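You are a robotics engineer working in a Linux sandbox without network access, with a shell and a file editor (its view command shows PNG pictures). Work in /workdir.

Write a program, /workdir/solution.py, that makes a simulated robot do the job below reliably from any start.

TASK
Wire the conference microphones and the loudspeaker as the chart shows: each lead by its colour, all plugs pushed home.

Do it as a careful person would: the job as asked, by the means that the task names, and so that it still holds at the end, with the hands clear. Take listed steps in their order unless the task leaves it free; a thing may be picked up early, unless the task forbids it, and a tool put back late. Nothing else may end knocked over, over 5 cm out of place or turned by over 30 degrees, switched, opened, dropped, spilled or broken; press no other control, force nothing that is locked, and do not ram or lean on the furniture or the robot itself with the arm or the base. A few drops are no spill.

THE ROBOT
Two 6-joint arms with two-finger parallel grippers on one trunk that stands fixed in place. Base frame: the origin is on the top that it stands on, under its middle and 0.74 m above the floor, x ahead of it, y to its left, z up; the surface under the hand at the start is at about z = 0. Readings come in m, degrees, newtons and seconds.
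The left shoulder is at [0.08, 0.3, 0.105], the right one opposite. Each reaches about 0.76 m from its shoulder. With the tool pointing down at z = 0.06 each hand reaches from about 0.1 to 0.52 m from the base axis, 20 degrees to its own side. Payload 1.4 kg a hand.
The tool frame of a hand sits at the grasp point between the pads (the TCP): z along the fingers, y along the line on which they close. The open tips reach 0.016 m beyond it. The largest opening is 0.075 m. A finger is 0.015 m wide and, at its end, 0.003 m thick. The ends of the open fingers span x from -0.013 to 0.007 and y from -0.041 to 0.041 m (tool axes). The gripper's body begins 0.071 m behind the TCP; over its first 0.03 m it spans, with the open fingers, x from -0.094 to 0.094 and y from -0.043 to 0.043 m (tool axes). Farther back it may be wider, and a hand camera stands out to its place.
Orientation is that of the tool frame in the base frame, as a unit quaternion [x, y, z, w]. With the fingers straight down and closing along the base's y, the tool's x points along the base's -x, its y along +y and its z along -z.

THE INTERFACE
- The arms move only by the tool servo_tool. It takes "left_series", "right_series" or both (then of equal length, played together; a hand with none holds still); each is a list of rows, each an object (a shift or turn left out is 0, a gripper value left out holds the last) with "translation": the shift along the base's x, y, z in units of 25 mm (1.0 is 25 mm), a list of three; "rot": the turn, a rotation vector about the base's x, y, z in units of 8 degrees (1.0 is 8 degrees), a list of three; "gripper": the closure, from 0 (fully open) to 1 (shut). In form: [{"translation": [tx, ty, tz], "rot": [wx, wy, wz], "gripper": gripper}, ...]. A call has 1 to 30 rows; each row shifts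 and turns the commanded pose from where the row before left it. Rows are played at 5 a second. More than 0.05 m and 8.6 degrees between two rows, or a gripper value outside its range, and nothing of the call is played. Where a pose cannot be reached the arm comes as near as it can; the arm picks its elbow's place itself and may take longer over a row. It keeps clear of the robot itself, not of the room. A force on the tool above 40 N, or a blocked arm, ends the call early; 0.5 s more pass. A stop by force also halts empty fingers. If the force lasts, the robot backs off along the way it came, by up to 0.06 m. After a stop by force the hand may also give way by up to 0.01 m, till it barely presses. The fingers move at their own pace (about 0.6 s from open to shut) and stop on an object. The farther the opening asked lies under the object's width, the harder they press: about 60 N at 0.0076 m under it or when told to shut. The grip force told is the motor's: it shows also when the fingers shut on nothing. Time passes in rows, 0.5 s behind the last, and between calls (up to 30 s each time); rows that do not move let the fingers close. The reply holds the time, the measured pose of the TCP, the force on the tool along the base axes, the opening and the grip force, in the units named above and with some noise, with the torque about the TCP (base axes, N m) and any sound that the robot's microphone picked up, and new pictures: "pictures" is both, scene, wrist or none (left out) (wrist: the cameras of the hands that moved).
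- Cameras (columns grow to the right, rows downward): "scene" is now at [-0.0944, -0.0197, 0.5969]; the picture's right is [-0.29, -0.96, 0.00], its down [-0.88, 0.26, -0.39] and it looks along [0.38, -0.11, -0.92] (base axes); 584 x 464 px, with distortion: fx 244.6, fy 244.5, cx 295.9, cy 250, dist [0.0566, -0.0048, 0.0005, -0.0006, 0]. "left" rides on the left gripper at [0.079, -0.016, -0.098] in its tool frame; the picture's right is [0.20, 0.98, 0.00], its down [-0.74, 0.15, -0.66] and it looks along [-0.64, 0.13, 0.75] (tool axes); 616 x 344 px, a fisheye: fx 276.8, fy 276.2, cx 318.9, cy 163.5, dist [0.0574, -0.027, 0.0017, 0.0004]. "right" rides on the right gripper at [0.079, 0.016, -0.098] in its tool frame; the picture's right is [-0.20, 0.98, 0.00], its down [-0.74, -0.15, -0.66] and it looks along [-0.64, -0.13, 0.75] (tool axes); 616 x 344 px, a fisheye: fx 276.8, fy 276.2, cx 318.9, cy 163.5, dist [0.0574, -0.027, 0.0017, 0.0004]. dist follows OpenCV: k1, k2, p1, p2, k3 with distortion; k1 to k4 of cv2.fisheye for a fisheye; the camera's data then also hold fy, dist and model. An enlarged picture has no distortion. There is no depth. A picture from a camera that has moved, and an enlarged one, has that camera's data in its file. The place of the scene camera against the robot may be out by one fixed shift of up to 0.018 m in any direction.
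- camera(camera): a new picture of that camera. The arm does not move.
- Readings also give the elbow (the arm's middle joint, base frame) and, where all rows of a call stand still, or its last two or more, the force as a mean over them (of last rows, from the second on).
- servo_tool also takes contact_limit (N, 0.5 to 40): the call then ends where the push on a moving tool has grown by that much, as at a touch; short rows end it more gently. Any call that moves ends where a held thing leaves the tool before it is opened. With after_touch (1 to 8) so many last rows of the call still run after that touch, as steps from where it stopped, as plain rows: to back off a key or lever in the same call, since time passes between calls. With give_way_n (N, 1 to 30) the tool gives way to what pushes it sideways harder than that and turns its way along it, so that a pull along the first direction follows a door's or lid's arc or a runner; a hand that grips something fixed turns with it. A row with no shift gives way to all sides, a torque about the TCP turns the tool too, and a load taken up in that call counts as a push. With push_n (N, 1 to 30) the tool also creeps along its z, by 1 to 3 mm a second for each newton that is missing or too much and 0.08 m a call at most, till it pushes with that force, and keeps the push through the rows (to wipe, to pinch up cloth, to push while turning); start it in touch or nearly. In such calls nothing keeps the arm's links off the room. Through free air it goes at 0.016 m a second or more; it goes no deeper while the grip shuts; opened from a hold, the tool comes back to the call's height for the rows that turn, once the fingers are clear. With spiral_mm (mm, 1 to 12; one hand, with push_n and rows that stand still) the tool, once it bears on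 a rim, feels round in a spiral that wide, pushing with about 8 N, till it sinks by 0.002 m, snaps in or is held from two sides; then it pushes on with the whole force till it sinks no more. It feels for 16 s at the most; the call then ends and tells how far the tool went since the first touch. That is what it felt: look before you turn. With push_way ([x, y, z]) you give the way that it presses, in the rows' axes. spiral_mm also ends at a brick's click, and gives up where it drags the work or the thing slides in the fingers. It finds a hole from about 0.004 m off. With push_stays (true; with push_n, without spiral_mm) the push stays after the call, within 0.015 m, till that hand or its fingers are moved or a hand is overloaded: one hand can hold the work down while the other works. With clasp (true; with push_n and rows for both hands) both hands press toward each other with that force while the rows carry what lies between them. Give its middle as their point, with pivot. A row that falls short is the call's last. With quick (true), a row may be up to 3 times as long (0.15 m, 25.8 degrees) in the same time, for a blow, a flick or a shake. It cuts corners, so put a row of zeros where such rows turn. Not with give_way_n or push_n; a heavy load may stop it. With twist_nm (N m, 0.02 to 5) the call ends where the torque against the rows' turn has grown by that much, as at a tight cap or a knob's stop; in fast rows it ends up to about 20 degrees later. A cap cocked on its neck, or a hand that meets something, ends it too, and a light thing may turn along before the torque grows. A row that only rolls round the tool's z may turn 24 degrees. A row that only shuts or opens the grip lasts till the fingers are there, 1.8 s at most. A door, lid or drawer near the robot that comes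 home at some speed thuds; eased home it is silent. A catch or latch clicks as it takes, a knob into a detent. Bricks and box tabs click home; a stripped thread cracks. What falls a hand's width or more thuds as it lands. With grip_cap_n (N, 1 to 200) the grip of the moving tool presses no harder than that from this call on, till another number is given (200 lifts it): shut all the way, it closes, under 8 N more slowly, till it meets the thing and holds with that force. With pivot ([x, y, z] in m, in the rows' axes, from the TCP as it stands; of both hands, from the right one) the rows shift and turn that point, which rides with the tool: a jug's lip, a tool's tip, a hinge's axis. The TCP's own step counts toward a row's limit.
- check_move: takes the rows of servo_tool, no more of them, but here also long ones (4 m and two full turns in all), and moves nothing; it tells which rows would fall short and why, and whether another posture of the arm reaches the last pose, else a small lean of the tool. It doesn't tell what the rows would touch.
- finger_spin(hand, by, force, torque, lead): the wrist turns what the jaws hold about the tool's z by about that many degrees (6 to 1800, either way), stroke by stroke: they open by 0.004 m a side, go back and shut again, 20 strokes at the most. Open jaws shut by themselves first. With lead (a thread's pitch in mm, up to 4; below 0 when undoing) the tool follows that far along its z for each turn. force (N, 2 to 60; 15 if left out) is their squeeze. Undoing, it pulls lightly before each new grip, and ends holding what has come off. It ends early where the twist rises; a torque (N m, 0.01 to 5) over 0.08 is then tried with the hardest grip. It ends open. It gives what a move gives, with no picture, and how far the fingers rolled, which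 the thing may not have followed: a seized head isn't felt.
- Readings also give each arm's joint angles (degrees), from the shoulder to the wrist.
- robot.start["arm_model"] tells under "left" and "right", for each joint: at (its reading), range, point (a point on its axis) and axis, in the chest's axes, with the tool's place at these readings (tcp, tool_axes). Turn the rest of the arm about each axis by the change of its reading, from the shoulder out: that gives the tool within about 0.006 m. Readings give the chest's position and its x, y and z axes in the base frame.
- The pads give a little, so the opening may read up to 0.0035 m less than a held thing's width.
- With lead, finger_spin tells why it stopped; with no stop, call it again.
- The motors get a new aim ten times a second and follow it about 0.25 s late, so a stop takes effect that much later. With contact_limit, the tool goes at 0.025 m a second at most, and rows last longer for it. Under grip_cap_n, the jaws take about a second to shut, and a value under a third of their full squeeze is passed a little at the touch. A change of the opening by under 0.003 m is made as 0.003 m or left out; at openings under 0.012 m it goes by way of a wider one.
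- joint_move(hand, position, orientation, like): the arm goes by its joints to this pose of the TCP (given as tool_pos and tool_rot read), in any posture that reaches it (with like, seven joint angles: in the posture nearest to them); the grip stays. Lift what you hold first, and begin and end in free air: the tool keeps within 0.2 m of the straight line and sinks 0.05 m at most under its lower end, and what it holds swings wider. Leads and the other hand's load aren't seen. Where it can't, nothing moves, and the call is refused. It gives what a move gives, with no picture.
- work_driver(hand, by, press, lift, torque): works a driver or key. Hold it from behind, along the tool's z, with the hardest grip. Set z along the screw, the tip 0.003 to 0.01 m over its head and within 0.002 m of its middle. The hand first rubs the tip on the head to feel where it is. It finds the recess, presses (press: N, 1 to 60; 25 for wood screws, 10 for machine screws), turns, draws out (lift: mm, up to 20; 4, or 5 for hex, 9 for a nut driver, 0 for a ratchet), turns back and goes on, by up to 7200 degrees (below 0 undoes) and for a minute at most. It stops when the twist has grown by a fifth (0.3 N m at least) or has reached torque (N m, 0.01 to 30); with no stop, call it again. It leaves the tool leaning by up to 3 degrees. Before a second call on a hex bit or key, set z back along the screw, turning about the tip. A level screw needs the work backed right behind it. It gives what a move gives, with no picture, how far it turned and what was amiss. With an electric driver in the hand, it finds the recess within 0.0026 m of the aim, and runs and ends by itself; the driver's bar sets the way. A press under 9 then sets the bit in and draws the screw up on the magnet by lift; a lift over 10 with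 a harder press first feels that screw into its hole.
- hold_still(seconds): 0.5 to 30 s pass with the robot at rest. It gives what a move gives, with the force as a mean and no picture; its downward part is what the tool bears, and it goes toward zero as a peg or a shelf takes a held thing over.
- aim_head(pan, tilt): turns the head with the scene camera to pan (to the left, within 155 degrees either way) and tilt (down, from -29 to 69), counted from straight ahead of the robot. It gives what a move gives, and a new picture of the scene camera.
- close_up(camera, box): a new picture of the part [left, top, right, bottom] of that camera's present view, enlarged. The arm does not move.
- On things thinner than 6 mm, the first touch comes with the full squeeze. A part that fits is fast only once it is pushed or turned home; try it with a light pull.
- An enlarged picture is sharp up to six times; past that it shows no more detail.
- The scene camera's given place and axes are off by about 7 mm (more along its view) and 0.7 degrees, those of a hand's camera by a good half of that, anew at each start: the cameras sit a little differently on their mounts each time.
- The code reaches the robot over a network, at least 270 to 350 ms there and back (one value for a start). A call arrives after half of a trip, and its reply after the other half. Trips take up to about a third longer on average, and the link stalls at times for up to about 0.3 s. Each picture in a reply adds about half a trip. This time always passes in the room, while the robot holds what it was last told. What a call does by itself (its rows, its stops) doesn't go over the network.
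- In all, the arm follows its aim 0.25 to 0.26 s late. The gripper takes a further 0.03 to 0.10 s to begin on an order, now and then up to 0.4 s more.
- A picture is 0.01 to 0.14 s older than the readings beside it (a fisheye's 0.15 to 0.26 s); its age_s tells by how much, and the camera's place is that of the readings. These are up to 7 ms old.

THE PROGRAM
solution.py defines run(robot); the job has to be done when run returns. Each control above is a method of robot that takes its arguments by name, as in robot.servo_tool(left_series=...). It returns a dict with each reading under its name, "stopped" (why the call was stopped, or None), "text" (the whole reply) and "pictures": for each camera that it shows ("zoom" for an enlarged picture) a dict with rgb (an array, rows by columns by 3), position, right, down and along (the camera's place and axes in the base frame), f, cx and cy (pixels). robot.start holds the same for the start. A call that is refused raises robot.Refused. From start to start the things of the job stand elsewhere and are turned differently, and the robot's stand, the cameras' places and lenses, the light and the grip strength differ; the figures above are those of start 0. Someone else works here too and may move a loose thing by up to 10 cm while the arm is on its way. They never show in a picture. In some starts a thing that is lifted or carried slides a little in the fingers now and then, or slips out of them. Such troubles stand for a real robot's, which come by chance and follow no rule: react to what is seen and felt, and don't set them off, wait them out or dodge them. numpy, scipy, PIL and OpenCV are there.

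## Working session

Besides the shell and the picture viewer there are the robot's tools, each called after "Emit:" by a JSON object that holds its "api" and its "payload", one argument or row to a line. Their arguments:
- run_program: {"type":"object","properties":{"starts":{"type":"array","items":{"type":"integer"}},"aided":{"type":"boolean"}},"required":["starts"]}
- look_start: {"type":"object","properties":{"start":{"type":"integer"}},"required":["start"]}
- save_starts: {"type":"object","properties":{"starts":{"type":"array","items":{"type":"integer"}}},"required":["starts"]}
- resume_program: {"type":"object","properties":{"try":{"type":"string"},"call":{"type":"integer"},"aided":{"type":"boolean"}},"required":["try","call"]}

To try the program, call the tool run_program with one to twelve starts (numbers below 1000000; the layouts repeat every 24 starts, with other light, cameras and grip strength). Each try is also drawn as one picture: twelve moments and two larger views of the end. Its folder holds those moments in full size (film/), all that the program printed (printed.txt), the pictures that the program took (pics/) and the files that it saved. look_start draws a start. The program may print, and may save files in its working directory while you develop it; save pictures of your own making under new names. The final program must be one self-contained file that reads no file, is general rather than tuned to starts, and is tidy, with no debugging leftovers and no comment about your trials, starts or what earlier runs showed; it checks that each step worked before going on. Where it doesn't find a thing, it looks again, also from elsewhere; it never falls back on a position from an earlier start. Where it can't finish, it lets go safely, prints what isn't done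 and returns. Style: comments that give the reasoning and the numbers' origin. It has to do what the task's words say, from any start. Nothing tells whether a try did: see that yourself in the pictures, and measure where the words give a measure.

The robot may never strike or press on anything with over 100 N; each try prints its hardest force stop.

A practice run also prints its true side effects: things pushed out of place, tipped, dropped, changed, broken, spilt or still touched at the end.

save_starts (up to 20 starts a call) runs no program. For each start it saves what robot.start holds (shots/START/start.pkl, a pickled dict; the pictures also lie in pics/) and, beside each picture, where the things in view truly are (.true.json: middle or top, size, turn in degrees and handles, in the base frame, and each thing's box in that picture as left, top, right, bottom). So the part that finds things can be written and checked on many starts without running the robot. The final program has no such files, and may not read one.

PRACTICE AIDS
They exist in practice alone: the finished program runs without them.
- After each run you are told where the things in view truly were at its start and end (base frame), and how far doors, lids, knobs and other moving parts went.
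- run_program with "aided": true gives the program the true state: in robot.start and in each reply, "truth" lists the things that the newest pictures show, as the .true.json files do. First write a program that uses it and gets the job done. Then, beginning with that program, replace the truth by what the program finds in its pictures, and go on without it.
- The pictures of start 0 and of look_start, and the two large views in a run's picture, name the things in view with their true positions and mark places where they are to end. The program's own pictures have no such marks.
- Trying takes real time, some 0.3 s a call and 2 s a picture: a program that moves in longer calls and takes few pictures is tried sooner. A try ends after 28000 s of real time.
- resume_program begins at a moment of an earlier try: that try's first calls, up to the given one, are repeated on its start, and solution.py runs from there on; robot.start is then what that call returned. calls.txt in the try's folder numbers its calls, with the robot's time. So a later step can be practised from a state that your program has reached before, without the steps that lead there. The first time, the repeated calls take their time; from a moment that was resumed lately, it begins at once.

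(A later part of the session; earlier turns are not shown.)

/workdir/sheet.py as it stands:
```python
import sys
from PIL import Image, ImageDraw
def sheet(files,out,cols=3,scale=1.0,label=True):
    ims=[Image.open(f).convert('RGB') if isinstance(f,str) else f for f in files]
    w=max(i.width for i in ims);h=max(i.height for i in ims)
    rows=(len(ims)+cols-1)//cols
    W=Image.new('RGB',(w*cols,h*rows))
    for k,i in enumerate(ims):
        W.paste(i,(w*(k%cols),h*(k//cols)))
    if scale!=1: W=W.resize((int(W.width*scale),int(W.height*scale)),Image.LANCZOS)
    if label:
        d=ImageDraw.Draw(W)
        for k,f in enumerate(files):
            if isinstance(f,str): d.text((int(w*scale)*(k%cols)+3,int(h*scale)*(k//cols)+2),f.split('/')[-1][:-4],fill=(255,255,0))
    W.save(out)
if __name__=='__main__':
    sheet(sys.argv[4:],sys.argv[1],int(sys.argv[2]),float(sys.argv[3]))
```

```bash
cd /workdir; d=$(ls -d runs/* | tail -1); cat $d/printed.txt; python3 sheet.py v/a.png 3 .9 $d/pics/*zoom.png
```

```text
start 0.0 [ 306.9 -292.5  124.5] [ 1.15  0.46 -0.46] [0.7, 4.4, 0.0, 100.3, 75.7, 88.8, 1.1] [-0.4, 0.4, -0.8] None
(-0.08, 0, 0.03)(0, 0, 0) 3.4 [326.9 292.8 144. ] [-1.15 -0.46  0.46] [0.6, 8.2, 0.0, 91.4, 80.0, 88.8, 1.1] [5.6, -0.6, 2.7] None
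(0, 0, 0)(0, 0, 0) 4.4 [ 307.  -292.2  124.5] [ 1.26  0.34 -0.46] [0.7, 4.4, 0.0, 100.3, 75.7, 88.7, 1.1] [0.5, -0.3, 0.1] None
(0, 0, 0)(0, 0, 0) 5.5 [ 307.  -292.2  124.5] [ 1.26  0.34 -0.46] [0.7, 4.4, 0.0, 100.3, 75.7, 88.7, 1.1] [0.8, -0.4, 0.1] None
(0, 0, 0.03)(0, 0, 0) 6.8 [ 308.3 -292.3  150. ] [ 1.26 -0.23 -0.34] [0.7, 4.4, 0.0, 94.4, 81.0, 88.7, 1.1] [-3.5, 0.4, -2.5] None
(0, 0, 0)(0, 0, 0) 7.9 [ 304.9 -292.3  150.7] [ 1.26  0.57 -0.34] [0.7, 4.4, 0.0, 94.4, 81.8, 88.7, 1.1] [-2.8, 0.1, -3.5] None
(0.001, 0, 0)(0, 0, 0) 8.9 [ 305.1 -292.2  150.8] [ 1.26  0.57 -0.34] [0.7, 4.4, 0.0, 94.3, 81.8, 88.7, 1.1] [-3.9, -1.4, -4.3] None
(0.001, 0, 0)(0, 0, 0) 10.0 [ 306.6 -292.3  151.8] [ 1.26  0.23 -0.34] [0.8, 4.4, 0.0, 94.0, 81.8, 88.7, 1.1] [-4.9, 0.7, -4.3] None
(0.001, 0, 0)(0, 0, 0) 11.1 [ 307.4 -292.3  153.1] [ 1.26 -0.11 -0.34] [0.8, 4.4, 0.0, 93.6, 81.9, 88.7, 1.1] [-3.8, -0.8, -3.1] None
(0.001, 0, 0)(0, 0, 0) 12.3 [ 307.7 -292.2  153.5] [ 1.26 -0.11 -0.34] [0.8, 4.4, 0.0, 93.5, 81.9, 88.7, 1.1] [-5.5, -0.2, -3.8] None
(0.001, 0, 0)(0, 0, 0) 13.4 [ 308.5 -292.1  153.2] [ 1.26  0.   -0.34] [0.8, 4.7, 0.0, 93.3, 81.9, 88.7, 1.1] [-6.3, 0.3, -3.3] None
(-0.001, 0, 0)(0, 0, 0) 14.4 [ 308.6 -292.1  153.3] [ 1.26 -0.11 -0.34] [0.8, 4.7, 0.0, 93.3, 81.9, 88.7, 1.1] [-4.9, -0.5, -3.9] None
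(-0.001, 0, 0)(0, 0, 0) 15.5 [ 308.7 -292.1  153.3] [ 1.26 -0.11 -0.34] [0.8, 4.7, 0.0, 93.3, 81.9, 88.7, 1.1] [-4.1, 0.0, -2.4] None
(-0.001, 0, 0)(0, 0, 0) 16.6 [ 308.8 -292.6  153.4] [ 1.26 -0.11 -0.34] [0.7, 4.7, 0.0, 93.3, 81.9, 88.7, 1.1] [-2.7, 0.6, -3.0] None
(-0.001, 0, 0)(0, 0, 0) 17.6 [ 308.8 -292.3  153.4] [ 1.26 -0.11 -0.34] [0.7, 4.7, 0.0, 93.3, 81.9, 88.7, 1.1] [-1.7, 0.0, -2.0] None
(-0.001, 0, 0)(0, 0, 0) 18.7 [ 308.8 -292.2  153.4] [ 1.26 -0.23 -0.34] [0.7, 4.6, 0.0, 93.3, 81.9, 88.7, 1.1] [-0.5, 1.1, -0.9] None
(-0.001, 0, 0)(0, 0, 0) 19.7 [ 308.7 -292.1  153.5] [ 1.26 -0.23 -0.34] [0.8, 4.6, 0.0, 93.3, 81.9, 88.7, 1.1] [0.5, -0.3, 0.5] None
(-0.001, 0, 0)(0, 0, 0) 20.8 [ 308.7 -292.1  153.5] [ 1.38 -0.23 -0.34] [0.8, 4.6, 0.0, 93.3, 81.9, 88.7, 1.1] [1.4, -0.5, 0.6] None
(-0.001, 0, 0)(0, 0, 0) 21.9 [ 308.6 -292.5  153.4] [ 1.26 -0.23 -0.46] [0.7, 4.6, 0.0, 93.3, 81.9, 88.7, 1.1] [2.4, 0.9, 1.0] None
(0, 0.001, 0)(0, 0, 0) 23.1 [ 308.4 -291.8  153.5] [ 1.26 -0.11 -0.34] [0.8, 4.6, 0.0, 93.3, 81.9, 88.7, 1.1] [1.5, -0.4, 0.0] None
(0, 0.001, 0)(0, 0, 0) 24.2 [ 308.4 -291.7  153.5] [ 1.26 -0.11 -0.34] [0.8, 4.6, 0.0, 93.3, 81.9, 88.7, 1.1] [0.8, -0.3, 0.3] None
(0, 0.001, 0)(0, 0, 0) 25.2 [ 308.4 -291.4  153.6] [ 1.26 -0.11 -0.23] [0.9, 4.6, 0.0, 93.3, 81.9, 88.7, 1.2] [2.5, -1.1, 0.7] None
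(0, 0.001, 0)(0, 0, 0) 26.3 [ 308.7 -290.6  153.4] [ 1.26 -0.11 -0.11] [1.1, 4.6, 0.0, 93.3, 81.9, 88.7, 1.2] [0.9, -0.9, 0.4] None
(0, 0.001, 0)(0, 0, 0) 27.4 [ 308.5 -289.7  153.5] [ 1.26 -0.11  0.  ] [1.3, 4.6, 0.0, 93.4, 81.9, 88.7, 1.3] [2.1, -1.2, 1.5] None
(0, 0.001, 0)(0, 0, 0) 28.5 [ 308.6 -289.1  153.5] [ 1.26 -0.11  0.  ] [1.4, 4.6, 0.0, 93.4, 81.9, 88.7, 1.4] [2.8, -1.2, 1.5] None
(0, 0.001, 0)(0, 0, 0) 29.5 [ 308.5 -288.4  153.4] [ 1.26 -0.11  0.  ] [1.5, 4.6, 0.0, 93.4, 81.9, 88.7, 1.6] [2.5, -1.0, 2.6] None
(0, 0.001, 0)(0, 0, 0) 30.6 [ 308.4 -287.8  153.4] [ 1.26 -0.11  0.  ] [1.7, 4.6, 0.0, 93.4, 81.9, 88.7, 1.7] [1.1, -1.3, 1.1] None
(0, -0.001, 0)(0, 0, 0) 31.8 [ 308.3 -287.8  153.3] [ 1.26 -0.11  0.  ] [1.7, 4.6, 0.0, 93.4, 81.9, 88.7, 1.7] [2.9, -1.8, 2.3] None
(0, -0.001, 0)(0, 0, 0) 32.9 [ 308.3 -287.8  153.3] [ 1.26 -0.11 -0.11] [1.7, 4.6, 0.0, 93.4, 81.9, 88.7, 1.7] [2.3, -1.3, -0.5] None
(0, -0.001, 0)(0, 0, 0) 34.0 [ 308.3 -288.1  153.3] [ 1.26 -0.11 -0.11] [1.6, 4.6, 0.0, 93.4, 81.9, 88.7, 1.7] [1.8, -0.2, 0.9] None
(0, -0.001, 0)(0, 0, 0) 35.0 [ 308.2 -288.5  153.4] [ 1.26 -0.11 -0.23] [1.5, 4.6, 0.0, 93.4, 81.9, 88.7, 1.7] [2.4, -0.1, -0.1] None
(0, -0.001, 0)(0, 0, 0) 36.1 [ 308.1 -288.8  153.4] [ 1.26 -0.11 -0.34] [1.4, 4.5, 0.0, 93.5, 81.9, 88.7, 1.7] [2.5, -0.5, 1.1] None
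(0, -0.001, 0)(0, 0, 0) 37.2 [ 308.1 -289.   153.4] [ 1.26 -0.11 -0.34] [1.4, 4.5, 0.0, 93.5, 81.9, 88.7, 1.7] [2.2, 0.9, 1.3] None
(0, -0.001, 0)(0, 0, 0) 38.2 [ 308.1 -289.6  153.3] [ 1.26  0.   -0.46] [1.2, 4.5, 0.0, 93.5, 81.9, 88.7, 1.7] [2.3, 1.6, 1.2] None
(0, -0.001, 0)(0, 0, 0) 39.3 [ 308.  -290.1  153.4] [ 1.26  0.   -0.46] [1.1, 4.5, 0.0, 93.5, 82.0, 88.7, 1.7] [0.3, 1.1, -0.4] None
(0, -0.001, 0)(0, 0, 0) 40.3 [ 307.8 -291.5  153.4] [ 1.26  0.   -0.8 ] [0.8, 4.5, 0.0, 93.5, 82.0, 88.7, 1.6] [1.4, 1.0, -0.1] None
(0, -0.001, 0)(0, 0, 0) 41.4 [ 307.8 -291.5  153.4] [ 1.26  0.   -0.8 ] [0.8, 4.5, 0.0, 93.5, 82.0, 88.7, 1.6] [1.5, 0.9, 0.0] None
(0, -0.001, 0)(0, 0, 0) 42.5 [ 307.8 -292.9  153.4] [ 1.26  0.   -0.8 ] [0.6, 4.5, 0.0, 93.5, 81.9, 88.7, 1.4] [2.0, 1.0, 0.8] None
(0, -0.001, 0)(0, 0, 0) 43.6 [ 307.8 -294.7  153.2] [ 1.26  0.   -0.8 ] [0.2, 4.5, 0.0, 93.5, 82.0, 88.7, 1.1] [0.9, 1.3, 0.6] None
(0, 0, -0.001)(0, 0, 0) 44.7 [ 308.  -294.9  153.1] [ 1.26 -0.11 -0.8 ] [0.1, 4.5, 0.0, 93.5, 81.9, 88.7, 1.0] [2.3, 0.6, 0.7] None
(0, 0, -0.001)(0, 0, 0) 45.7 [ 308.1 -295.   153. ] [ 1.26 -0.11 -0.8 ] [0.1, 4.5, 0.0, 93.5, 81.9, 88.7, 1.0] [2.1, 1.1, 2.2] None
(0, 0, -0.001)(0, 0, 0) 46.7 [ 307.2 -295.1  152.1] [ 1.26  0.23 -0.8 ] [0.1, 4.5, 0.0, 93.8, 81.8, 88.7, 1.0] [3.5, 0.7, 2.0] None
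(0, 0, -0.001)(0, 0, 0) 47.9 [ 307.  -295.2  151.8] [ 1.26  0.34 -0.8 ] [0.1, 4.5, 0.0, 93.9, 81.8, 88.7, 1.0] [3.0, 1.3, 2.8] None
(0, 0, -0.001)(0, 0, 0) 49.0 [ 305.6 -295.3  150.3] [ 1.26  0.57 -0.92] [0.1, 4.5, 0.0, 94.3, 81.8, 88.7, 1.0] [2.7, 0.7, 1.9] None
(0, 0, -0.001)(0, 0, 0) 50.1 [ 305.  -295.1  149.6] [ 1.26  0.8  -0.92] [0.1, 4.5, 0.0, 94.5, 81.8, 88.7, 1.0] [4.3, 1.7, 2.3] None
(0, 0, -0.001)(0, 0, 0) 51.2 [ 304.7 -295.1  149.3] [ 1.26  0.8  -0.92] [0.1, 4.5, 0.0, 94.6, 81.8, 88.7, 1.0] [3.3, 1.8, 3.1] None
(0, 0, -0.001)(0, 0, 0) 52.2 [ 303.1 -295.4  147.9] [ 1.26  1.15 -0.92] [0.1, 4.5, 0.0, 95.0, 81.7, 88.7, 1.0] [4.9, 1.0, 2.2] None
(0, 0, -0.001)(0, 0, 0) 53.3 [ 303.5 -295.4  147.7] [ 1.26  1.03 -0.92] [0.1, 4.5, 0.0, 95.0, 81.6, 88.7, 0.9] [3.5, 1.0, 1.4] None
(0, 0, -0.001)(0, 0, 0) 54.4 [ 303.2 -295.2  145.7] [ 1.26  1.15 -0.92] [0.1, 4.4, 0.0, 95.5, 81.2, 88.7, 0.9] [3.5, 1.2, 3.4] None
(0, 0, 0.001)(0, 0, 0) 55.5 [ 303.4 -295.2  145.6] [ 1.26  1.03 -0.92] [0.1, 4.4, 0.0, 95.5, 81.2, 88.7, 0.9] [3.1, 1.5, 2.3] None
(0, 0, 0.001)(0, 0, 0) 56.5 [ 303.3 -295.3  145.6] [ 1.26  1.15 -0.92] [0.0, 4.4, 0.0, 95.5, 81.2, 88.7, 0.9] [2.6, 0.2, 1.9] None
(0, 0, 0.001)(0, 0, 0) 57.6 [ 303.2 -295.3  145.6] [ 1.26  1.15 -0.92] [0.0, 4.4, 0.0, 95.5, 81.2, 88.7, 0.9] [2.6, 0.7, 0.3] None
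(0, 0, 0.001)(0, 0, 0) 58.6 [ 303.1 -295.3  145.7] [ 1.26  1.15 -0.92] [0.0, 4.4, 0.0, 95.5, 81.2, 88.7, 0.9] [2.3, 1.0, 0.8] None
(0, 0, 0.001)(0, 0, 0) 59.7 [ 303.  -295.4  145.7] [ 1.26  1.15 -0.92] [0.0, 4.4, 0.0, 95.5, 81.2, 88.7, 0.9] [1.4, 1.6, -0.2] None
(0, 0, 0.001)(0, 0, 0) 60.7 [ 302.9 -295.4  145.8] [ 1.26  1.15 -0.92] [0.0, 4.4, 0.0, 95.5, 81.3, 88.7, 0.9] [-0.1, 1.1, -1.2] None
(0, 0, 0.001)(0, 0, 0) 61.8 [ 302.8 -295.4  146. ] [ 1.26  1.15 -0.92] [0.0, 4.4, 0.0, 95.5, 81.3, 88.7, 0.9] [-1.4, 0.0, -2.1] None
(0, 0, 0.001)(0, 0, 0) 63.0 [ 302.8 -295.5  146.1] [ 1.26  1.15 -0.92] [0.0, 4.4, 0.0, 95.5, 81.3, 88.7, 0.9] [-0.9, 0.5, -1.8] None
(0, 0, 0.001)(0, 0, 0) 64.0 [ 302.7 -295.6  146.3] [ 1.26  1.26 -0.92] [0.0, 4.4, 0.0, 95.4, 81.4, 88.7, 0.9] [-2.5, 0.7, -2.7] None
(0, 0, 0.001)(0, 0, 0) 65.1 [ 303.8 -295.5  148. ] [ 1.15  1.03 -0.92] [0.0, 4.4, 0.0, 95.0, 81.6, 88.7, 0.9] [-2.0, 0.3, -4.1] None
{'stopped': None, 'text': 'right hand would fall short: row 1, 2 (row 1: joint 4 at its end (1 is at the shoulder); short by 0.022 m and 7.0 degrees; no clear posture reaches the last pose from here)', 'right hand would fall short': 'row 1, 2 (row 1: joint 4 at its end (1 is at the shoulder); short by 0.022 m and 7.0 degrees; no clear posture reaches the last pose from here)', 'pictures': {}}
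(0, 0.2, 0.05)(0, 0, 90) 67.8 [ 301.6 -205.7  173.6] [ 1.52 -0.23 39.77] [23.2, 7.0, 0.0, 86.0, 86.7, 88.5, -16.6] [-4.5, -2.4, -3.6] None
(0, 0.05, 0)(60, 0, 0) 71.6 [ 300.8 -156.1  172.1] [ 56.24 -18.42  36.6 ] [3.8, 1.1, 0.0, 105.4, 70.7, 32.0, -34.7] [3.3, 0.3, 1.5] None
(0, 0, 0)(0, -45, 0) 75.0 [ 298.7 -152.6  177.6] [ 43.86 -57.83  58.22] [4.4, -29.5, 0.0, 134.5, 28.7, 31.4, -35.4] [2.4, -3.1, 1.8] None
(0, 0, 0)(0, 90, 0) 80.1 [ 299.  -153.7  170.6] [62.86 -1.7  26.02] [3.3, 14.2, 0.0, 96.7, 86.8, 29.3, -36.1] [-4.5, 1.7, -1.8] None
(0, 0, 0)(0, 0, 0) 83.7 [ 299.4 -153.8  170.8] [62.86 -1.7  26.02] [3.2, 14.2, 0.0, 96.7, 86.8, 29.3, -36.1] [-4.6, 0.2, -2.7] None
t: 83.7
left_tool_pos: [0.3221, 0.2937, 0.1441]
left_tool_rot: [-0.005, 1.0, -0.01, -0.001]
left_force: [2.3, -0.5, -0.3]
left_mean force: [1.83, -0.3, 0.24]
left_wrist_torque: [0.01, -0.05, 0.03]
left_opening: 0.0749
left_finger_force: 0.0
left_joint angles: [0.4, 7.6, 0.0, 92.2, 80.3, 88.8, 1.1]
left_elbow: [0.115, 0.2998, 0.367]
right_tool_pos: [0.2994, -0.1538, 0.1708]
right_tool_rot: [-0.214, 0.829, 0.517, 0.014]
right_force: [-4.6, 0.2, -2.7]
right_mean force: [-4.36, 1.29, -1.82]
right_wrist_torque: [-0.07, -0.05, 0.01]
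right_opening: 0.0149
right_finger_force: 0.0
right_joint angles: [3.2, 14.2, 0.0, 96.7, 86.8, 29.3, -36.1]
right_elbow: [0.1449, -0.295, 0.361]
right joints allow a turn about the tool's z of: [160.0, -30.0]
chest position: [0.0001, 0.0001, 0.1051]
chest axes: [[1.0, 0.0, 0.0], [0.0, 1.0, 0.0], [0.0, 0.0, 1.0]]
head pan, tilt: [0.0, 49.9]
2.81 times; it has an f, cx and cy of its own {'position': array([ 0.2412, -0.2587,  0.2108]), 'right': array([-0.1766,  0.4353,  0.8827]), 'down': array([ 0.8569, -0.3734,  0.3556]), 'along': array([ 0.4845,  0.8191, -0.307 ]), 'f': 777.0, 'cx': 304.1, 'cy': 253.3, 'age_s': 0.227, 'rgb': (616, 616, 3)}
0.52 times; it has an f, cx and cy of its own {'position': array([ 0.2412, -0.2587,  0.2108]), 'right': array([-0.1767,  0.4353,  0.8827]), 'down': array([ 0.8568, -0.3735,  0.3557]), 'along': array([ 0.4845,  0.8191, -0.3069]), 'f': 143.6, 'cx': 307.8, 'cy': 307.8, 'age_s': 0.234, 'rgb': (616, 616, 3)}
0.52 times; it has an f, cx and cy of its own {'position': array([ 0.2413, -0.2587,  0.2108]), 'right': array([-0.1768,  0.4352,  0.8827]), 'down': array([ 0.8567, -0.3736,  0.3558]), 'along': array([ 0.4847,  0.8191, -0.3068]), 'f': 143.6, 'cx': 307.8, 'cy': 307.8, 'age_s': 0.228, 'rgb': (616, 616, 3)}
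```

View /workdir/v/a.png

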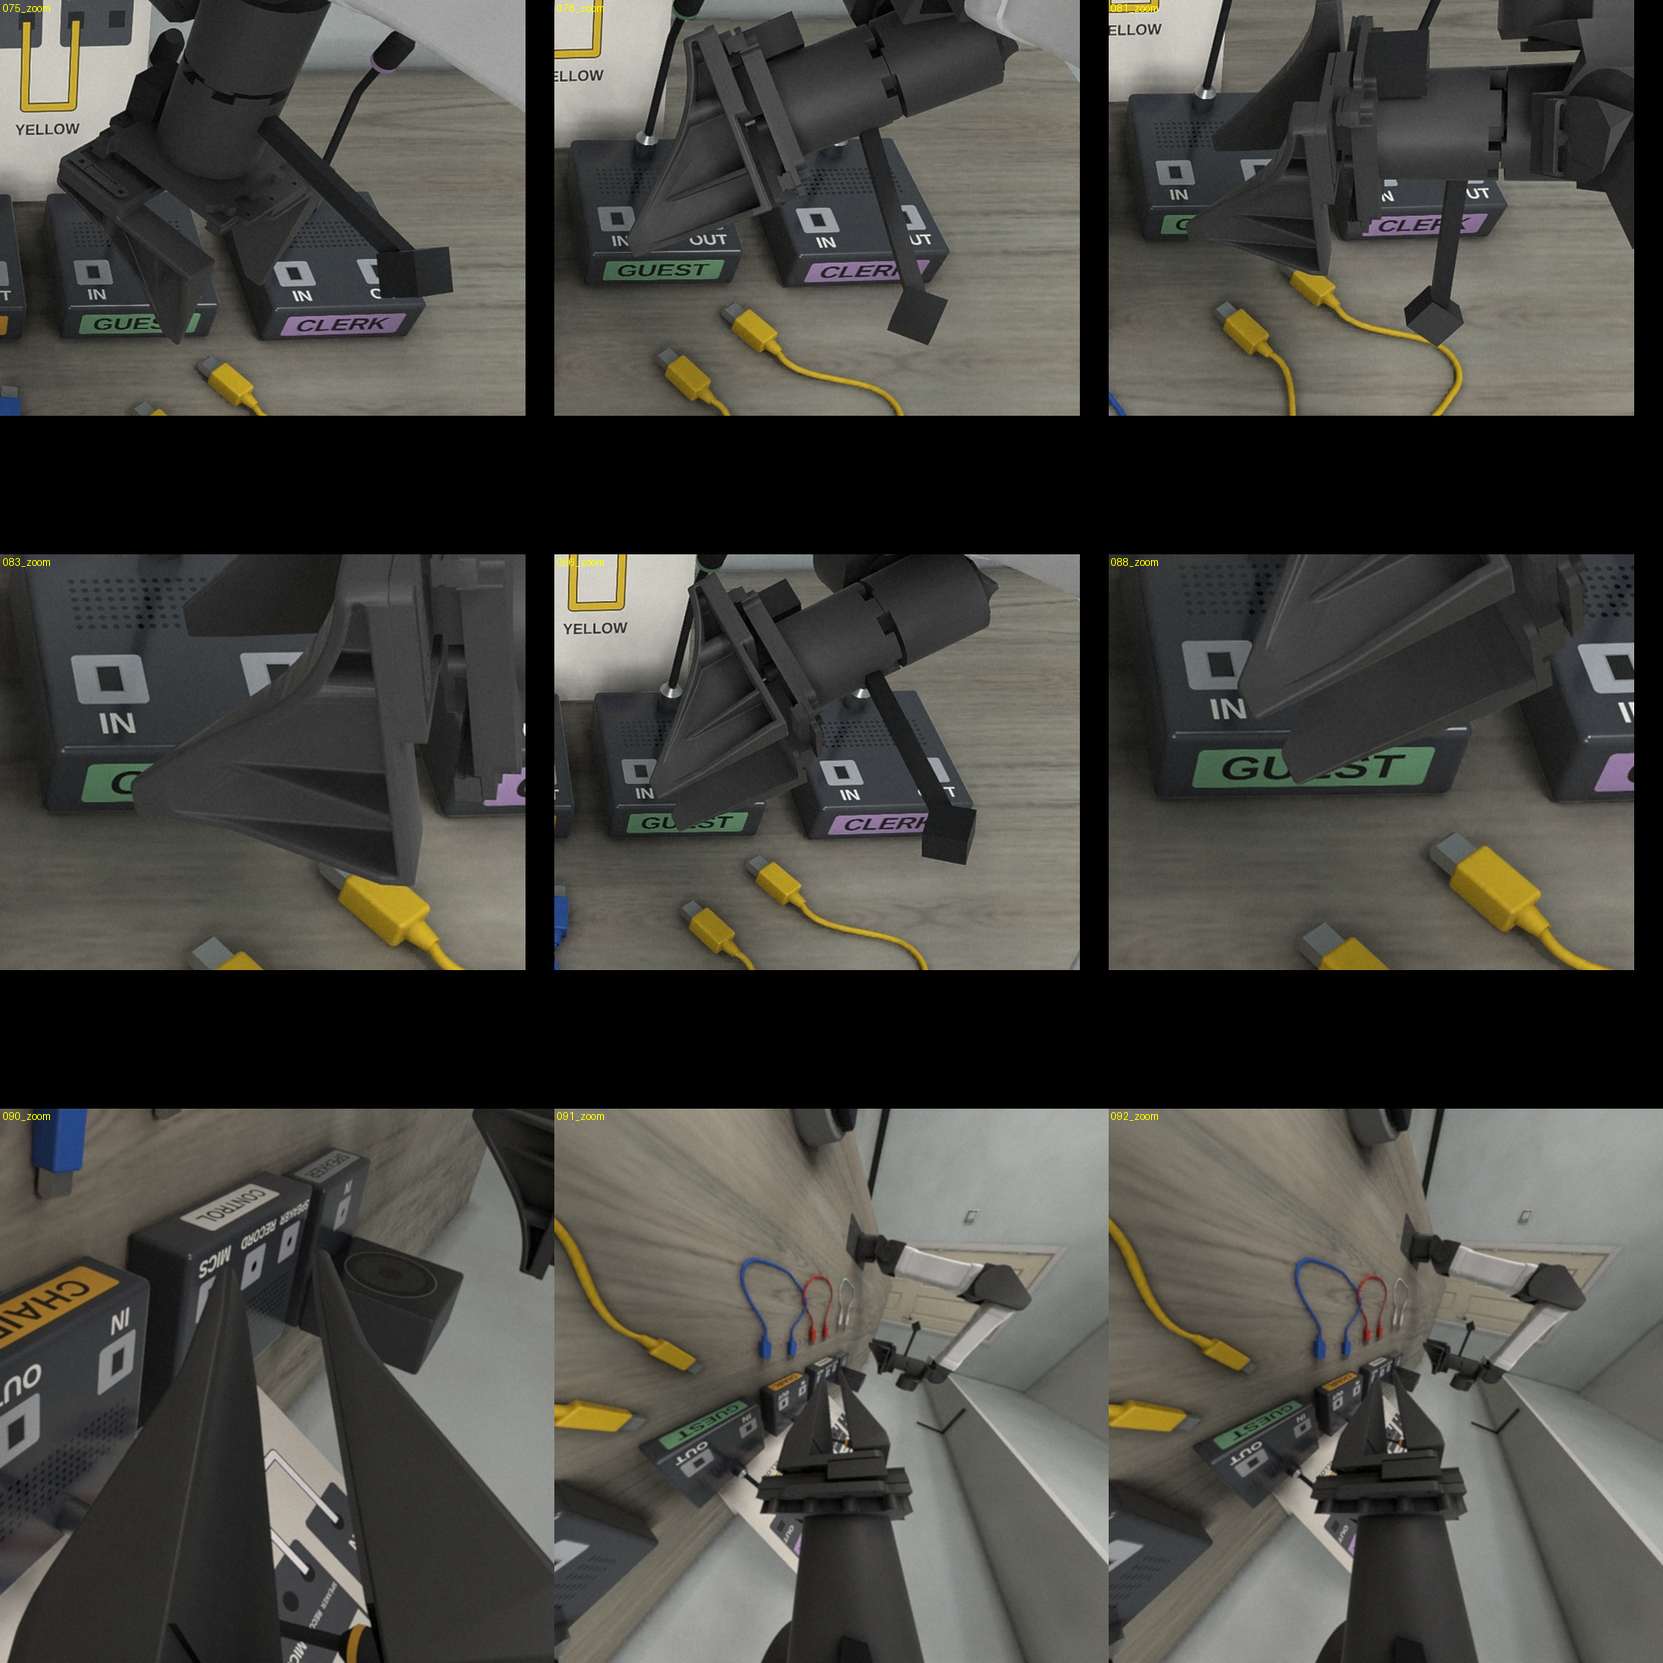

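```bash
cd /workdir; mkdir -p src; cat > src/kin.py <<'E'
import numpy as np
from scipy.spatial.transform import Rotation as Rot
SIDE={'left':1,'right':-1}
L1,L2,L3=0.264,0.25224,0.074
BEND=np.radians(13.76)
WRIST=np.array([-0.044,0,-0.1663])
DOWN=np.diag([-1.,1,-1])
LO=np.radians([-148,-88,2,-88,-88,-118]);HI=np.radians([148,118,175,88,88,118])
def rx(a): c,s=np.cos(a),np.sin(a);return np.array([[1,0,0],[0,c,-s],[0,s,c]])
def ry(a): c,s=np.cos(a),np.sin(a);return np.array([[c,0,s],[0,1,0],[-s,0,c]])
def rz(a): c,s=np.cos(a),np.sin(a);return np.array([[c,-s,0],[s,c,0],[0,0,1]])
def chain(h,q):
    o=np.array([0.06,0.3*SIDE[h],0.105]);A=rz(q[0]);Z=np.array([0,0,1.])
    s=o+A@[0.02,0,0]
    e=s+A@ry(q[1])@Z*L1
    f=e+A@ry(q[1]+q[2]-BEND)@Z*L2
    B=A@ry(q[1]+q[2]+q[3]-np.pi)
    w=f-B@Z*L3
    C=B@rx(q[4]);R=C@rz(q[5])@DOWN
    return w-R@WRIST,R,np.array([o,s,e,f,w,w]),np.array([Z,A[:,1],A[:,1],A[:,1],B[:,0],C[:,2]])
def fk(h,q): return chain(h,q)[:2]
def jac(h,q,pt=None):
    p,R,P,A=chain(h,q)
    if pt is None: pt=p
    return np.vstack([np.cross(A,pt-P).T,A.T])
def ik(h,p,R):
    w=p+R@WRIST-[0.06,0.3*SIDE[h],0.105]
    a1=np.arctan2(w[1],w[0])
    M=rz(-a1)@R@DOWN
    a5=np.arcsin(np.clip(-M[1,2],-1,1));th=np.arctan2(M[0,2],M[2,2]);a6=np.arctan2(M[1,0],M[1,1])
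    x=np.hypot(w[0],w[1])-0.02+L3*np.sin(th);z=w[2]+L3*np.cos(th)
    c=(x*x+z*z-L1*L1-L2*L2)/(2*L1*L2)
    if abs(c)>1: return None
    b=np.arccos(c);a2=np.arctan2(x,z)-np.arctan2(L2*np.sin(b),L1+L2*np.cos(b));a3=b+BEND
    return np.array([a1,a2,a3,th+np.pi-a2-a3,a5,a6])
def joints(h,r):
    q=np.radians(r[h+'_joint angles']);s=SIDE[h]
    return np.array([-s*q[0],q[1],q[3],q[4],s*(q[5]-np.pi/2),s*q[6]])
def margin(q):
    return -1 if q is None else min((q-LO).min(),(HI-q).min(),q[2]-BEND)
def tool_for(n,u,a):
    """tool axes for a plug with nose n and up u, the fingers leaning a toward the nose"""
    z=n*np.sin(a)-u*np.cos(a);x=-n*np.cos(a)-u*np.sin(a)
    return np.column_stack([x,np.cross(z,x),z])
E
cat > truthlib.py <<'E'
import json,numpy as np
def things(s):
    seen={}
    for c in ['scene','left','right']:
        for t in json.load(open(f'/workdir/shots/{s%24}/pics/000_{c}.true.json'))['things']:
            seen[(t['name'],tuple(t['centre']))]=t
    return list(seen.values())
E
cat > t1.py <<'E'
import sys;sys.path.insert(0,'src')
from kin import *
from truthlib import *
import pickle
np.set_printoptions(precision=0,suppress=True,linewidth=200)
d=pickle.load(open('shots/0/start.pkl','rb'))
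for h in SIDE:
    q=joints(h,d);p,R=fk(h,q);print((p-d[h+'_tool_pos'])*1e4,np.degrees(ik(h,p,R)-q))
r={'right_joint angles':[3.2, 14.2, 0.0, 96.7, 86.8, 29.3, -36.1]};p,R=fk('right',joints('right',r));print(p*1e4,Rot.from_matrix(R).as_quat()*1000)
Z=np.array([0,0,1.])
for h in SIDE:
  for side in (1,-1):
   for flip in (0,1):
    print(h,'hand on side',side,'flip',flip,end=': ')
    for y in np.arange(.4,-.51,-.1):
        R=tool_for(-Z,np.array([0,side,0.]),np.radians(45))
        if flip:R=R@rz(np.pi)
        q=ik(h,np.array([.425,y,.075]),R);print('%.1f:%4.0f'%(y,np.degrees(margin(q))),end=' ')
    print()
for s in range(24):
    print(s,'; '.join(t['name'][:5]+str(t['centre'][:2])+str(int(t['yaw'])) for t in sorted(things(s),key=lambda t:-t['centre'][1]) if 'plug' not in t['name'] and 'lead' not in t['name']))
E
python3 t1.py
```

```text
[ 4.  1. -1.] [-0.  0.  0.  0. -0.  0.]
[-1. -1. -2.] [-0.  0.  0. -0.  0.  0.]
[ 2993. -1541.  1708.] [-214.  829.  516.   14.]
left hand on side 1 flip 0: 0.4:  -8 0.3:  10 0.2:  28 0.1:  17 0.0:  -2 -0.1: -16 -0.2: -26 -0.3: -57 -0.4: -57 -0.5: -57 
left hand on side 1 flip 1: 0.4:  -9 0.3:   9 0.2:  26 0.1:  41 0.0:  50 -0.1:  50 -0.2: -57 -0.3: -57 -0.4: -57 -0.5: -57 
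left hand on side -1 flip 0: 0.4:  28 0.3:  10 0.2:  -8 0.1: -57 0.0: -57 -0.1: -57 -0.2: -57 -0.3: -57 -0.4: -57 -0.5: -57 
left hand on side -1 flip 1: 0.4:  26 0.3:   9 0.2:  -9 0.1: -38 0.0: -57 -0.1: -57 -0.2: -57 -0.3: -57 -0.4: -57 -0.5: -57 
right hand on side 1 flip 0: 0.4: -57 0.3: -57 0.2: -57 0.1: -57 0.0: -57 -0.1: -57 -0.2:  -8 -0.3:  10 -0.4:  28 -0.5:  17 
right hand on side 1 flip 1: 0.4: -57 0.3: -57 0.2: -57 0.1: -57 0.0: -57 -0.1: -38 -0.2:  -9 -0.3:   9 -0.4:  26 -0.5:  41 
right hand on side -1 flip 0: 0.4: -57 0.3: -57 0.2: -26 0.1: -16 0.0:  -2 -0.1:  17 -0.2:  28 -0.3:  10 -0.4:  -8 -0.5: -57 
right hand on side -1 flip 1: 0.4: -57 0.3: -57 0.2: -57 0.1:  50 0.0:  50 -0.1:  41 -0.2:  26 -0.3:   9 -0.4:  -9 -0.5: -38 
0 louds[0.501, 0.245]-90; contr[0.455, 0.08]-93; guest[0.462, -0.241]-88; clerk[0.482, -0.395]-80
1 louds[0.472, 0.301]-88; contr[0.463, 0.13]-90; guest[0.463, -0.2]-90; clerk[0.459, -0.357]-89
2 louds[0.459, 0.308]-86; contr[0.46, 0.141]-87; guest[0.458, -0.197]-84; clerk[0.485, -0.35]-92
3 louds[0.518, 0.249]-79; contr[0.463, 0.08]-90; guest[0.463, -0.25]-90; clerk[0.46, -0.389]-88
4 louds[0.46, 0.307]-87; contr[0.463, 0.13]-90; guest[0.46, -0.194]-85; clerk[0.483, -0.347]-102
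5 louds[0.484, 0.304]-94; contr[0.463, 0.13]-90; guest[0.463, -0.2]-90; clerk[0.456, -0.344]-91
6 louds[0.468, 0.312]-85; contr[0.463, 0.13]-90; guest[0.459, -0.193]-92; clerk[0.451, -0.35]-88
7 louds[0.457, 0.293]-88; contr[0.463, 0.13]-90; guest[0.456, -0.197]-87; clerk[0.487, -0.349]-98
8 louds[0.476, 0.295]-83; contr[0.463, 0.13]-90; guest[0.463, -0.2]-90; clerk[0.46, -0.35]-101
9 louds[0.478, 0.304]-84; contr[0.463, 0.13]-90; guest[0.463, -0.2]-90; clerk[0.478, -0.359]-97
10 louds[0.476, 0.356]-88; contr[0.463, 0.18]-90; guest[0.463, -0.15]-90; clerk[0.472, -0.297]-94
11 louds[0.471, 0.304]-81; contr[0.456, 0.129]-88; guest[0.463, -0.2]-90; clerk[0.479, -0.362]-116
12 louds[0.464, 0.308]-87; contr[0.463, 0.13]-90; guest[0.463, -0.2]-90; clerk[0.482, -0.361]-105
13 louds[0.472, 0.291]-94; contr[0.46, 0.125]-92; guest[0.45, -0.193]-93; clerk[0.462, -0.347]-97
14 louds[0.459, 0.253]-93; contr[0.464, 0.075]-91; guest[0.463, -0.25]-90; clerk[0.475, -0.41]-104
15 louds[0.454, 0.297]-89; contr[0.456, 0.139]-88; guest[0.463, -0.2]-90; clerk[0.497, -0.346]-94
16 louds[0.455, 0.305]-93; contr[0.463, 0.13]-90; guest[0.463, -0.2]-90; clerk[0.479, -0.358]-100
17 louds[0.466, 0.196]-81; chair[0.463, -0.15]-90; guest[0.449, -0.291]-87; clerk[0.456, -0.449]-91
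18 louds[0.468, 0.351]-91; contr[0.463, 0.18]-90; guest[0.463, -0.15]-90; clerk[0.471, -0.297]-88
19 louds[0.474, 0.257]-93; contr[0.463, 0.08]-90; guest[0.455, -0.253]-93; clerk[0.474, -0.409]-90
20 louds[0.702, 0.276]-137; contr[0.561, 0.189]-135; chair[0.433, 0.062]-135; clerk[0.272, -0.184]-134
21 louds[0.504, 0.41]-71; contr[0.463, 0.23]-90; guest[0.463, -0.1]-90; clerk[0.482, -0.248]-97
22 louds[0.462, 0.244]-88; contr[0.46, 0.082]-91; guest[0.454, -0.252]-87; clerk[0.463, -0.41]-90
23 contr[0.561, 0.189]-135; chair[0.433, 0.062]-135; guest[0.325, -0.041]-131; clerk[0.232, -0.159]-144
```

```bash
cd /workdir; cat > dev.py <<'E'
import json,numpy as np,cv2,glob
def load(f):
    f=f[:-4] if f.endswith('.png') else f
    p=json.load(open(f+'.json'));p={k:(np.array(v) if isinstance(v,list) else v) for k,v in p.items()}
    p['rgb']=cv2.imread(f+'.png')[:,:,::-1].copy();return p
def proj(p,P):
    d=np.asarray(P)-p['position'];z=d@p['along']
    return np.stack([p['cx']+p['f']*(d@p['right'])/z,p['cy']+p['f']*(d@p['down'])/z],-1)
def rect(p,x0,x1,y0,y1,z,res):
    X,Y=np.meshgrid(np.arange(x1,x0,-res),np.arange(y1,y0,-res),indexing='ij')
    uv=proj(p,np.stack([X,Y,0*X+z],-1)).astype(np.float32)
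    return cv2.remap(p['rgb'],uv[...,0],uv[...,1],cv2.INTER_CUBIC)
def save(f,im): cv2.imwrite(f,im[:,:,::-1] if im.ndim==3 else im)
def last(k=1): return sorted(glob.glob('/workdir/runs/*'))[-k]
E
python3 -c "
from dev import *
a=rect(load('runs/005_start1/pics/003_zoom'),.463-.1,.463+.08,.13-.1,.13+.1,.042,.00025)
b=rect(load('runs/005_start1/pics/004_zoom'),.463-.1,.463+.08,-.05-.1,-.05+.1,.042,.00025)
im=np.hstack([a,b]);save('v/a.png',np.clip(im*1.5,0,255).astype(np.uint8))
g=im.mean(2)
n,l,st,c=cv2.connectedComponentsWithStats((g>105).astype(np.uint8))
for s,cc in zip(st,c):
    if 3000<s[4]<12000 and s[2]<130: print(s,cc)
n,l,st,c=cv2.connectedComponentsWithStats((g<90).astype(np.uint8))
for s,cc in zip(st,c):
    if 300<s[4]<3000 and s[2]<130 and 380<cc[1]<520: print('hole',s,cc)
"
```

```text
[ 1288   306   116   110 10416] [1345.60195853  360.48790323]
[ 1012   311   116   110 10292] [1069.1009522   365.71609017]
[ 568  319  114  107 9798] [624.74351909 372.65237804]
[  342   324   114   107 11059] [398.38764807 376.94004883]
[  117   328   113   107 10937] [172.99771418 381.14647527]
hole [157 365  31  32 745] [171.98657718 380.47516779]
hole [1296  443   21   25  425] [1306.00941176  455.04235294]
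```

View /workdir/v/a.png

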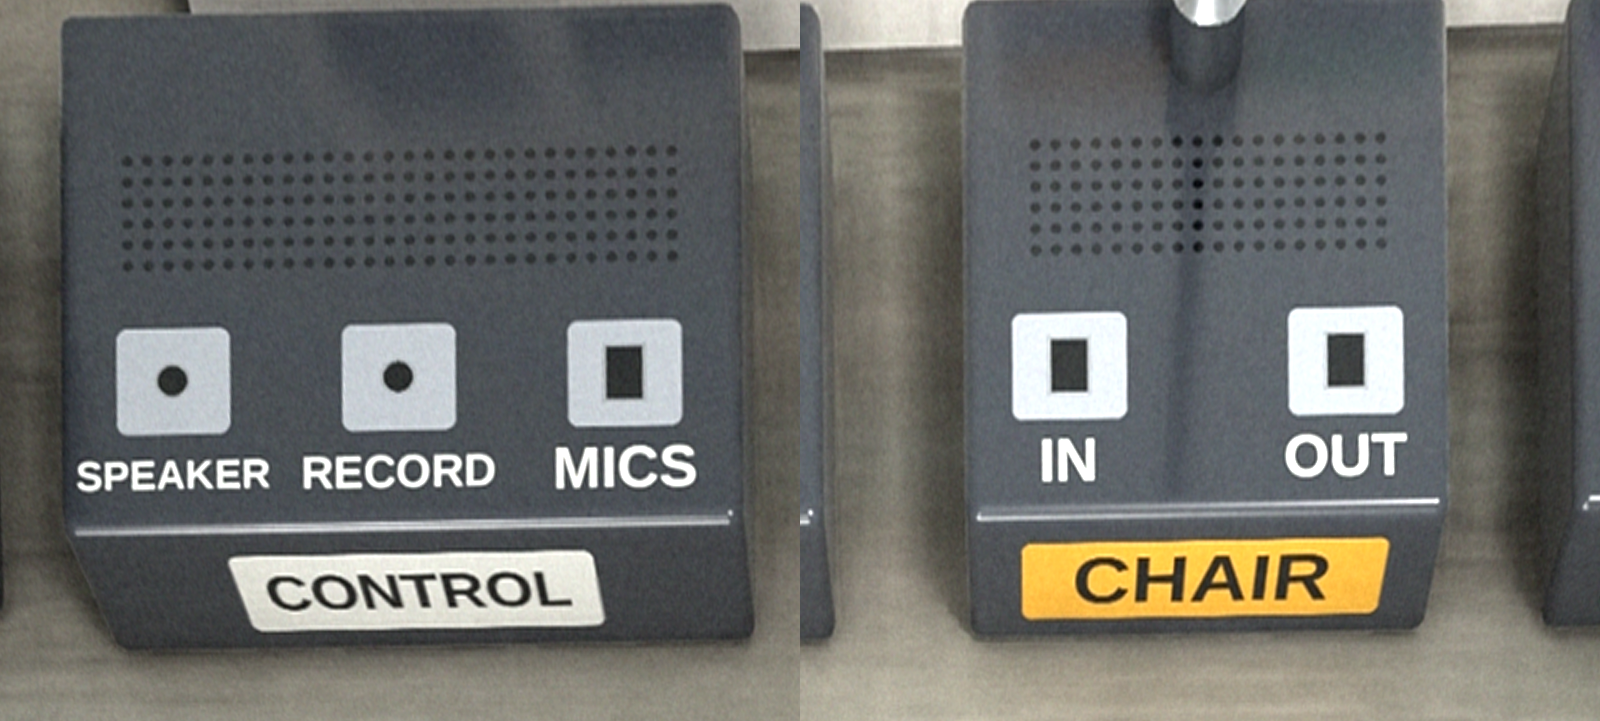

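```bash
cd /workdir
cat > src/exp.py <<'E'
import pickle
np.set_printoptions(precision=1,suppress=True,linewidth=200)
Z=np.array([0,0,1.])
def rv(R): return Rot.from_matrix(R).as_rotvec()
def rm(v): return Rot.from_rotvec(v).as_matrix()
class X:
    def __init__(s,robot,cmd=None):
        s.robot=robot;s.r=robot.start;s.log=[];s.cams=dict(robot.start['pictures']);s.truth=robot.start.get('truth')
        s.cmd={h:s.pose(h) for h in SIDE}
    def pose(s,h): return np.array(s.r[h+'_tool_pos']),Rot.from_quat(s.r[h+'_tool_rot']).as_matrix()
    def q(s,h): return ik(h,*s.pose(h))
    def call(s,name,tag='',**k):
        r=getattr(s.robot,name)(**k)
        if 'left_tool_pos' in r: s.r=r
        if r.get('truth'): s.truth=r['truth']
        for c,p in r['pictures'].items():
            if c!='zoom': s.cams[c]=p
        s.log.append(dict(name=name,tag=tag,k=k,cmd=dict(s.cmd),r={a:b for a,b in r.items() if a!='pictures'}))
        pickle.dump(s.log,open('log.pkl','wb'))
        return r
    def play(s,h,poses,g=None,tag='',**k):
        for i in range(0,len(poses),30):
            rows=[]
            for p,R in poses[i:i+30]:
                p0,R0=s.cmd[h]
                rows.append({'translation':list((p-p0)/.025),'rot':list(np.degrees(rv(R@R0.T))/8)})
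                if g is not None: rows[-1]['gripper']=g
                s.cmd[h]=(p,R)
            r=s.call('servo_tool',tag,**{h+'_series':rows},**k)
            p,R=s.pose(h)
            known=('t','left_','right_','chest','head','stopped','text','pictures','truth')
            ex={a:b for a,b in r.items() if not (a in known or a.startswith(known[1:5]) or 'joints allow' in a)}
            print(len(s.log),tag,'p',p*1e3,'e',(s.cmd[h][0]-p)*1e3,np.degrees(rv(s.cmd[h][1]@R.T)),'F',np.array(r.get(h+'_mean force',r[h+'_force'])),'o',r[h+'_opening'],r['stopped'] or '',ex or '')
            if r['stopped']:
                s.cmd[h]=s.pose(h);return False
        return True
    def line(s,h,p,R=None,step=.015,wait=2,**k):
        p0,R0=s.cmd[h];R=R0 if R is None else R;w=rv(R@R0.T)
        n=int(max(1,np.ceil(np.linalg.norm(p-p0)/step),np.ceil(np.degrees(np.linalg.norm(w))/6)))
        P=[(p0+(p-p0)*t,rm(w*t)@R0) for t in np.arange(1,n+1)/n]
        m=min(margin(ik(h,*x)) for x in P)
        if m<0: print('MARGIN',np.degrees(m))
        return s.play(h,P+P[-1:]*wait,**k)
    def jmove(s,h,p,R,wait=2,**k):
        q0=ik(h,*s.cmd[h]);q1=ik(h,p,R)
        n=1
        while True:
            P=[fk(h,q0+(q1-q0)*t) for t in np.arange(0,n+1)/n]
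            if all(np.linalg.norm(a[0]-b[0])<.025 and np.linalg.norm(rv(a[1]@b[1].T))<.12 for a,b in zip(P,P[1:])): break
            n+=1
        return s.play(h,P[1:]+P[-1:]*wait,**k)
    def grip(s,h,g,**k): s.play(h,[s.cmd[h]]*3,g=g,tag='grip',**k)
    def zoom(s,P,half=45):
        p=s.cams['scene'];d=np.array(P)-p['position']
        u,v=p['cx']+p['f']*d@p['right']/(d@p['along']),p['cy']+p['f']*d@p['down']/(d@p['along'])
        return s.call('close_up',camera='scene',box=[u-half,v-half*.8,u+half,v+half*.8])['pictures']['zoom']
    def hzoom(s,h,half=130,du=0,dv=0):
        return s.call('close_up',camera=h,box=[319+du-half,168+dv-half,319+du+half,168+dv+half])['pictures']['zoom']
    def thing(s,name,near):
        c=[t for t in s.truth if t['name']==name]
        return min(c,key=lambda t:np.linalg.norm(np.array(t['centre'])[:len(near)]-near)) if c else None
    def tell(s,name):
        print('   ',[(t['centre'],t['yaw'],t['tilt']) for t in s.truth if t['name']==name])
E
cat > src/e1.py <<'E'
G=np.array([-0.003,0,0.008])
def run(robot):
    x=X(robot);h='right'
    x.call('aim_head',pan=-10,tilt=50)
    t=x.thing('blue plug',[.32,-.09]);c=np.array(t['centre']);a=np.radians(t['yaw']+90);n=np.array([np.cos(a),np.sin(a),0])
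    R=tool_for(n,Z,0.1);x.jmove(h,c+Z*.07-R@G,R,g=.45,pictures='wrist');x.hzoom(h)
    R=tool_for(n,Z,np.radians(45));x.jmove(h,c+Z*.035-R@G,R,pictures='wrist');x.hzoom(h);x.zoom(c+[-.04,0,.02],60)
    x.line(h,c-Z*.015-R@G,R,step=.003,contact_limit=5);x.hzoom(h);x.zoom(c+[-.04,0,.02],60)
    x.grip(h,1);x.hzoom(h,70);x.tell('blue plug')
    x.line(h,c+Z*.11-R@G,R);x.hzoom(h,70);x.zoom(c+Z*.11);x.tell('blue plug')
    S=np.array([.436,-.166,.042]);R=tool_for(-Z,np.array([0,-1.,0]),np.radians(45))
    x.jmove(h,S+[-.06,0,.08]-R@G,R);x.zoom(S+[-.06,0,.07],30)
    x.line(h,S+Z*.05-R@G,R,pictures='both');x.hzoom(h);x.zoom(S+Z*.02);x.tell('blue plug')
E
cat src/kin.py src/exp.py src/e1.py > solution.py
```

```text
(no output)
```

Emit:
{"api": "run_program", "payload": {
  "starts": [1],
  "aided": true
}}

```text
start 1: the program ran to its end; ended at 30 s after 19 calls; force stops 0; side effects: conf blue b is still touched; conf clerk is still touched; picture: runs/007_start1/film.png
truly, at the start (base frame, m): white lead middle [0.189, 0.273, 0.003]; white plug middle [0.281, 0.306, 0.008], turned -92.0 degrees; white plug middle [0.278, 0.234, 0.008], turned -92.0 degrees; red lead middle [0.219, 0.085, 0.006]; red plug middle [0.307, 0.132, 0.008], turned -84.0 degrees; red plug middle [0.309, 0.061, 0.008], turned -82.0 degrees; blue lead middle [0.237, -0.045, 0.005]; blue plug middle [0.332, -0.021, 0.008], turned -95.0 degrees; blue plug middle [0.322, -0.091, 0.008], turned -97.0 degrees; yellow lead middle [0.256, -0.285, 0.003]; yellow plug middle [0.308, -0.204, 0.008], turned -55.0 degrees; yellow plug middle [0.349, -0.263, 0.008], turned -55.0 degrees; loudspeaker middle [0.472, 0.301, 0.076], turned -88.0 degrees; clerk microphone middle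 [0.459, -0.357, 0.115], turned -89.0 degrees; control unit middle [0.463, 0.13, 0.021], turned -90.0 degrees; guest microphone middle [0.463, -0.2, 0.115], turned -90.0 degrees
truly, at the end (base frame, m): white lead middle [0.189, 0.273, 0.003]; white plug middle [0.281, 0.306, 0.008], turned -92.0 degrees; white plug middle [0.278, 0.234, 0.008], turned -92.0 degrees; red lead middle [0.256, 0.001, 0.01]; red plug middle [0.304, 0.114, 0.008], turned -35.0 degrees; red plug middle [0.326, 0.02, 0.008], turned -37.0 degrees; blue lead middle [0.34, -0.105, 0.063]; blue plug middle [0.375, -0.01, 0.012], turned -49.0 degrees; blue plug middle [0.424, -0.164, 0.093], turned -178.0 degrees; yellow lead middle [0.256, -0.285, 0.003]; yellow plug middle [0.308, -0.204, 0.008], turned -55.0 degrees; yellow plug middle [0.349, -0.263, 0.008], turned -55.0 degrees; guest microphone middle [0.463, -0.2, 0.115], turned -90.0 degrees; loudspeaker middle [0.472, 0.301, 0.076], turned -88.0 degrees; chair microphone middle [0.463, -0.05, 0.115], turned -90.0 degrees; control unit middle [0.463, 0.13, 0.021], turned -90.0 degrees
2  p [307.9 -95.2  87.3] e [10.3  4.7 -1.6] [-0.1 -1.6 -0.8] F [-5.  -3.4 -1.9] o 0.0409  
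4  p [312.8 -90.6  42.5] e [1.5 0.5 4. ] [ 0.9 -2.1 -0.9] F [3.  3.6 0.5] o 0.0409  
7  p [314.6 -87.3  16.5] e [ -0.3  -2.8 -20. ] [-0.5 -0.6 -0.7] F [0.9 0.3 0.6] o 0.0409 stopped in row 16 (right hand): the force on the tool changed by as much as was asked; the commanded pose now lies on the row's line, as far along as the tool got {'stopped in row 16 (right hand)': "the force on the tool changed by as much as was asked; the commanded pose now lies on the row's line, as far along as the tool got"}
10 grip p [315.  -88.1  17. ] e [-0.4  0.8 -0.5] [0.2 0.3 0.1] F [ 1.  -0.4  0.9] o 0.0162  
    [([0.332, -0.021, 0.008], -95.0, 90), ([0.323, -0.087, 0.008], -96.0, 91)]
12  p [312.6 -93.2 106.3] e [ 1.7  3.1 15.2] [ 1.4 -1.2  0. ] F [ 1.3 -0.9 -3.3] o 0.0162  
    [([0.333, -0.02, 0.009], -97.0, 85), ([0.319, -0.091, 0.096], -97.0, 90)]
15  p [ 370.3 -172.1  123.7] e [5.7 2.6 6.1] [ 2.3  0.7 -1.5] F [-5.6  1.9 -1.7] o 0.0162  
17  p [ 424.6 -171.2  100.9] e [11.4  1.7 -1.1] [ 1.9 -0.4 -1.7] F [-7.6  1.8 -0.2] o 0.0162  {'the right forearm leant on something, up to 8 N': ''}
    [([0.375, -0.01, 0.012], -49.0, 73), ([0.424, -0.164, 0.093], -178.0, 3)]
```

```bash
cd /workdir; d=$(ls -d runs/* | tail -1); python3 sheet.py v/a.png 4 .7 $d/pics/*zoom.png $(ls $d/pics/*right.png | tail -1)
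```

```text
(no output)
```

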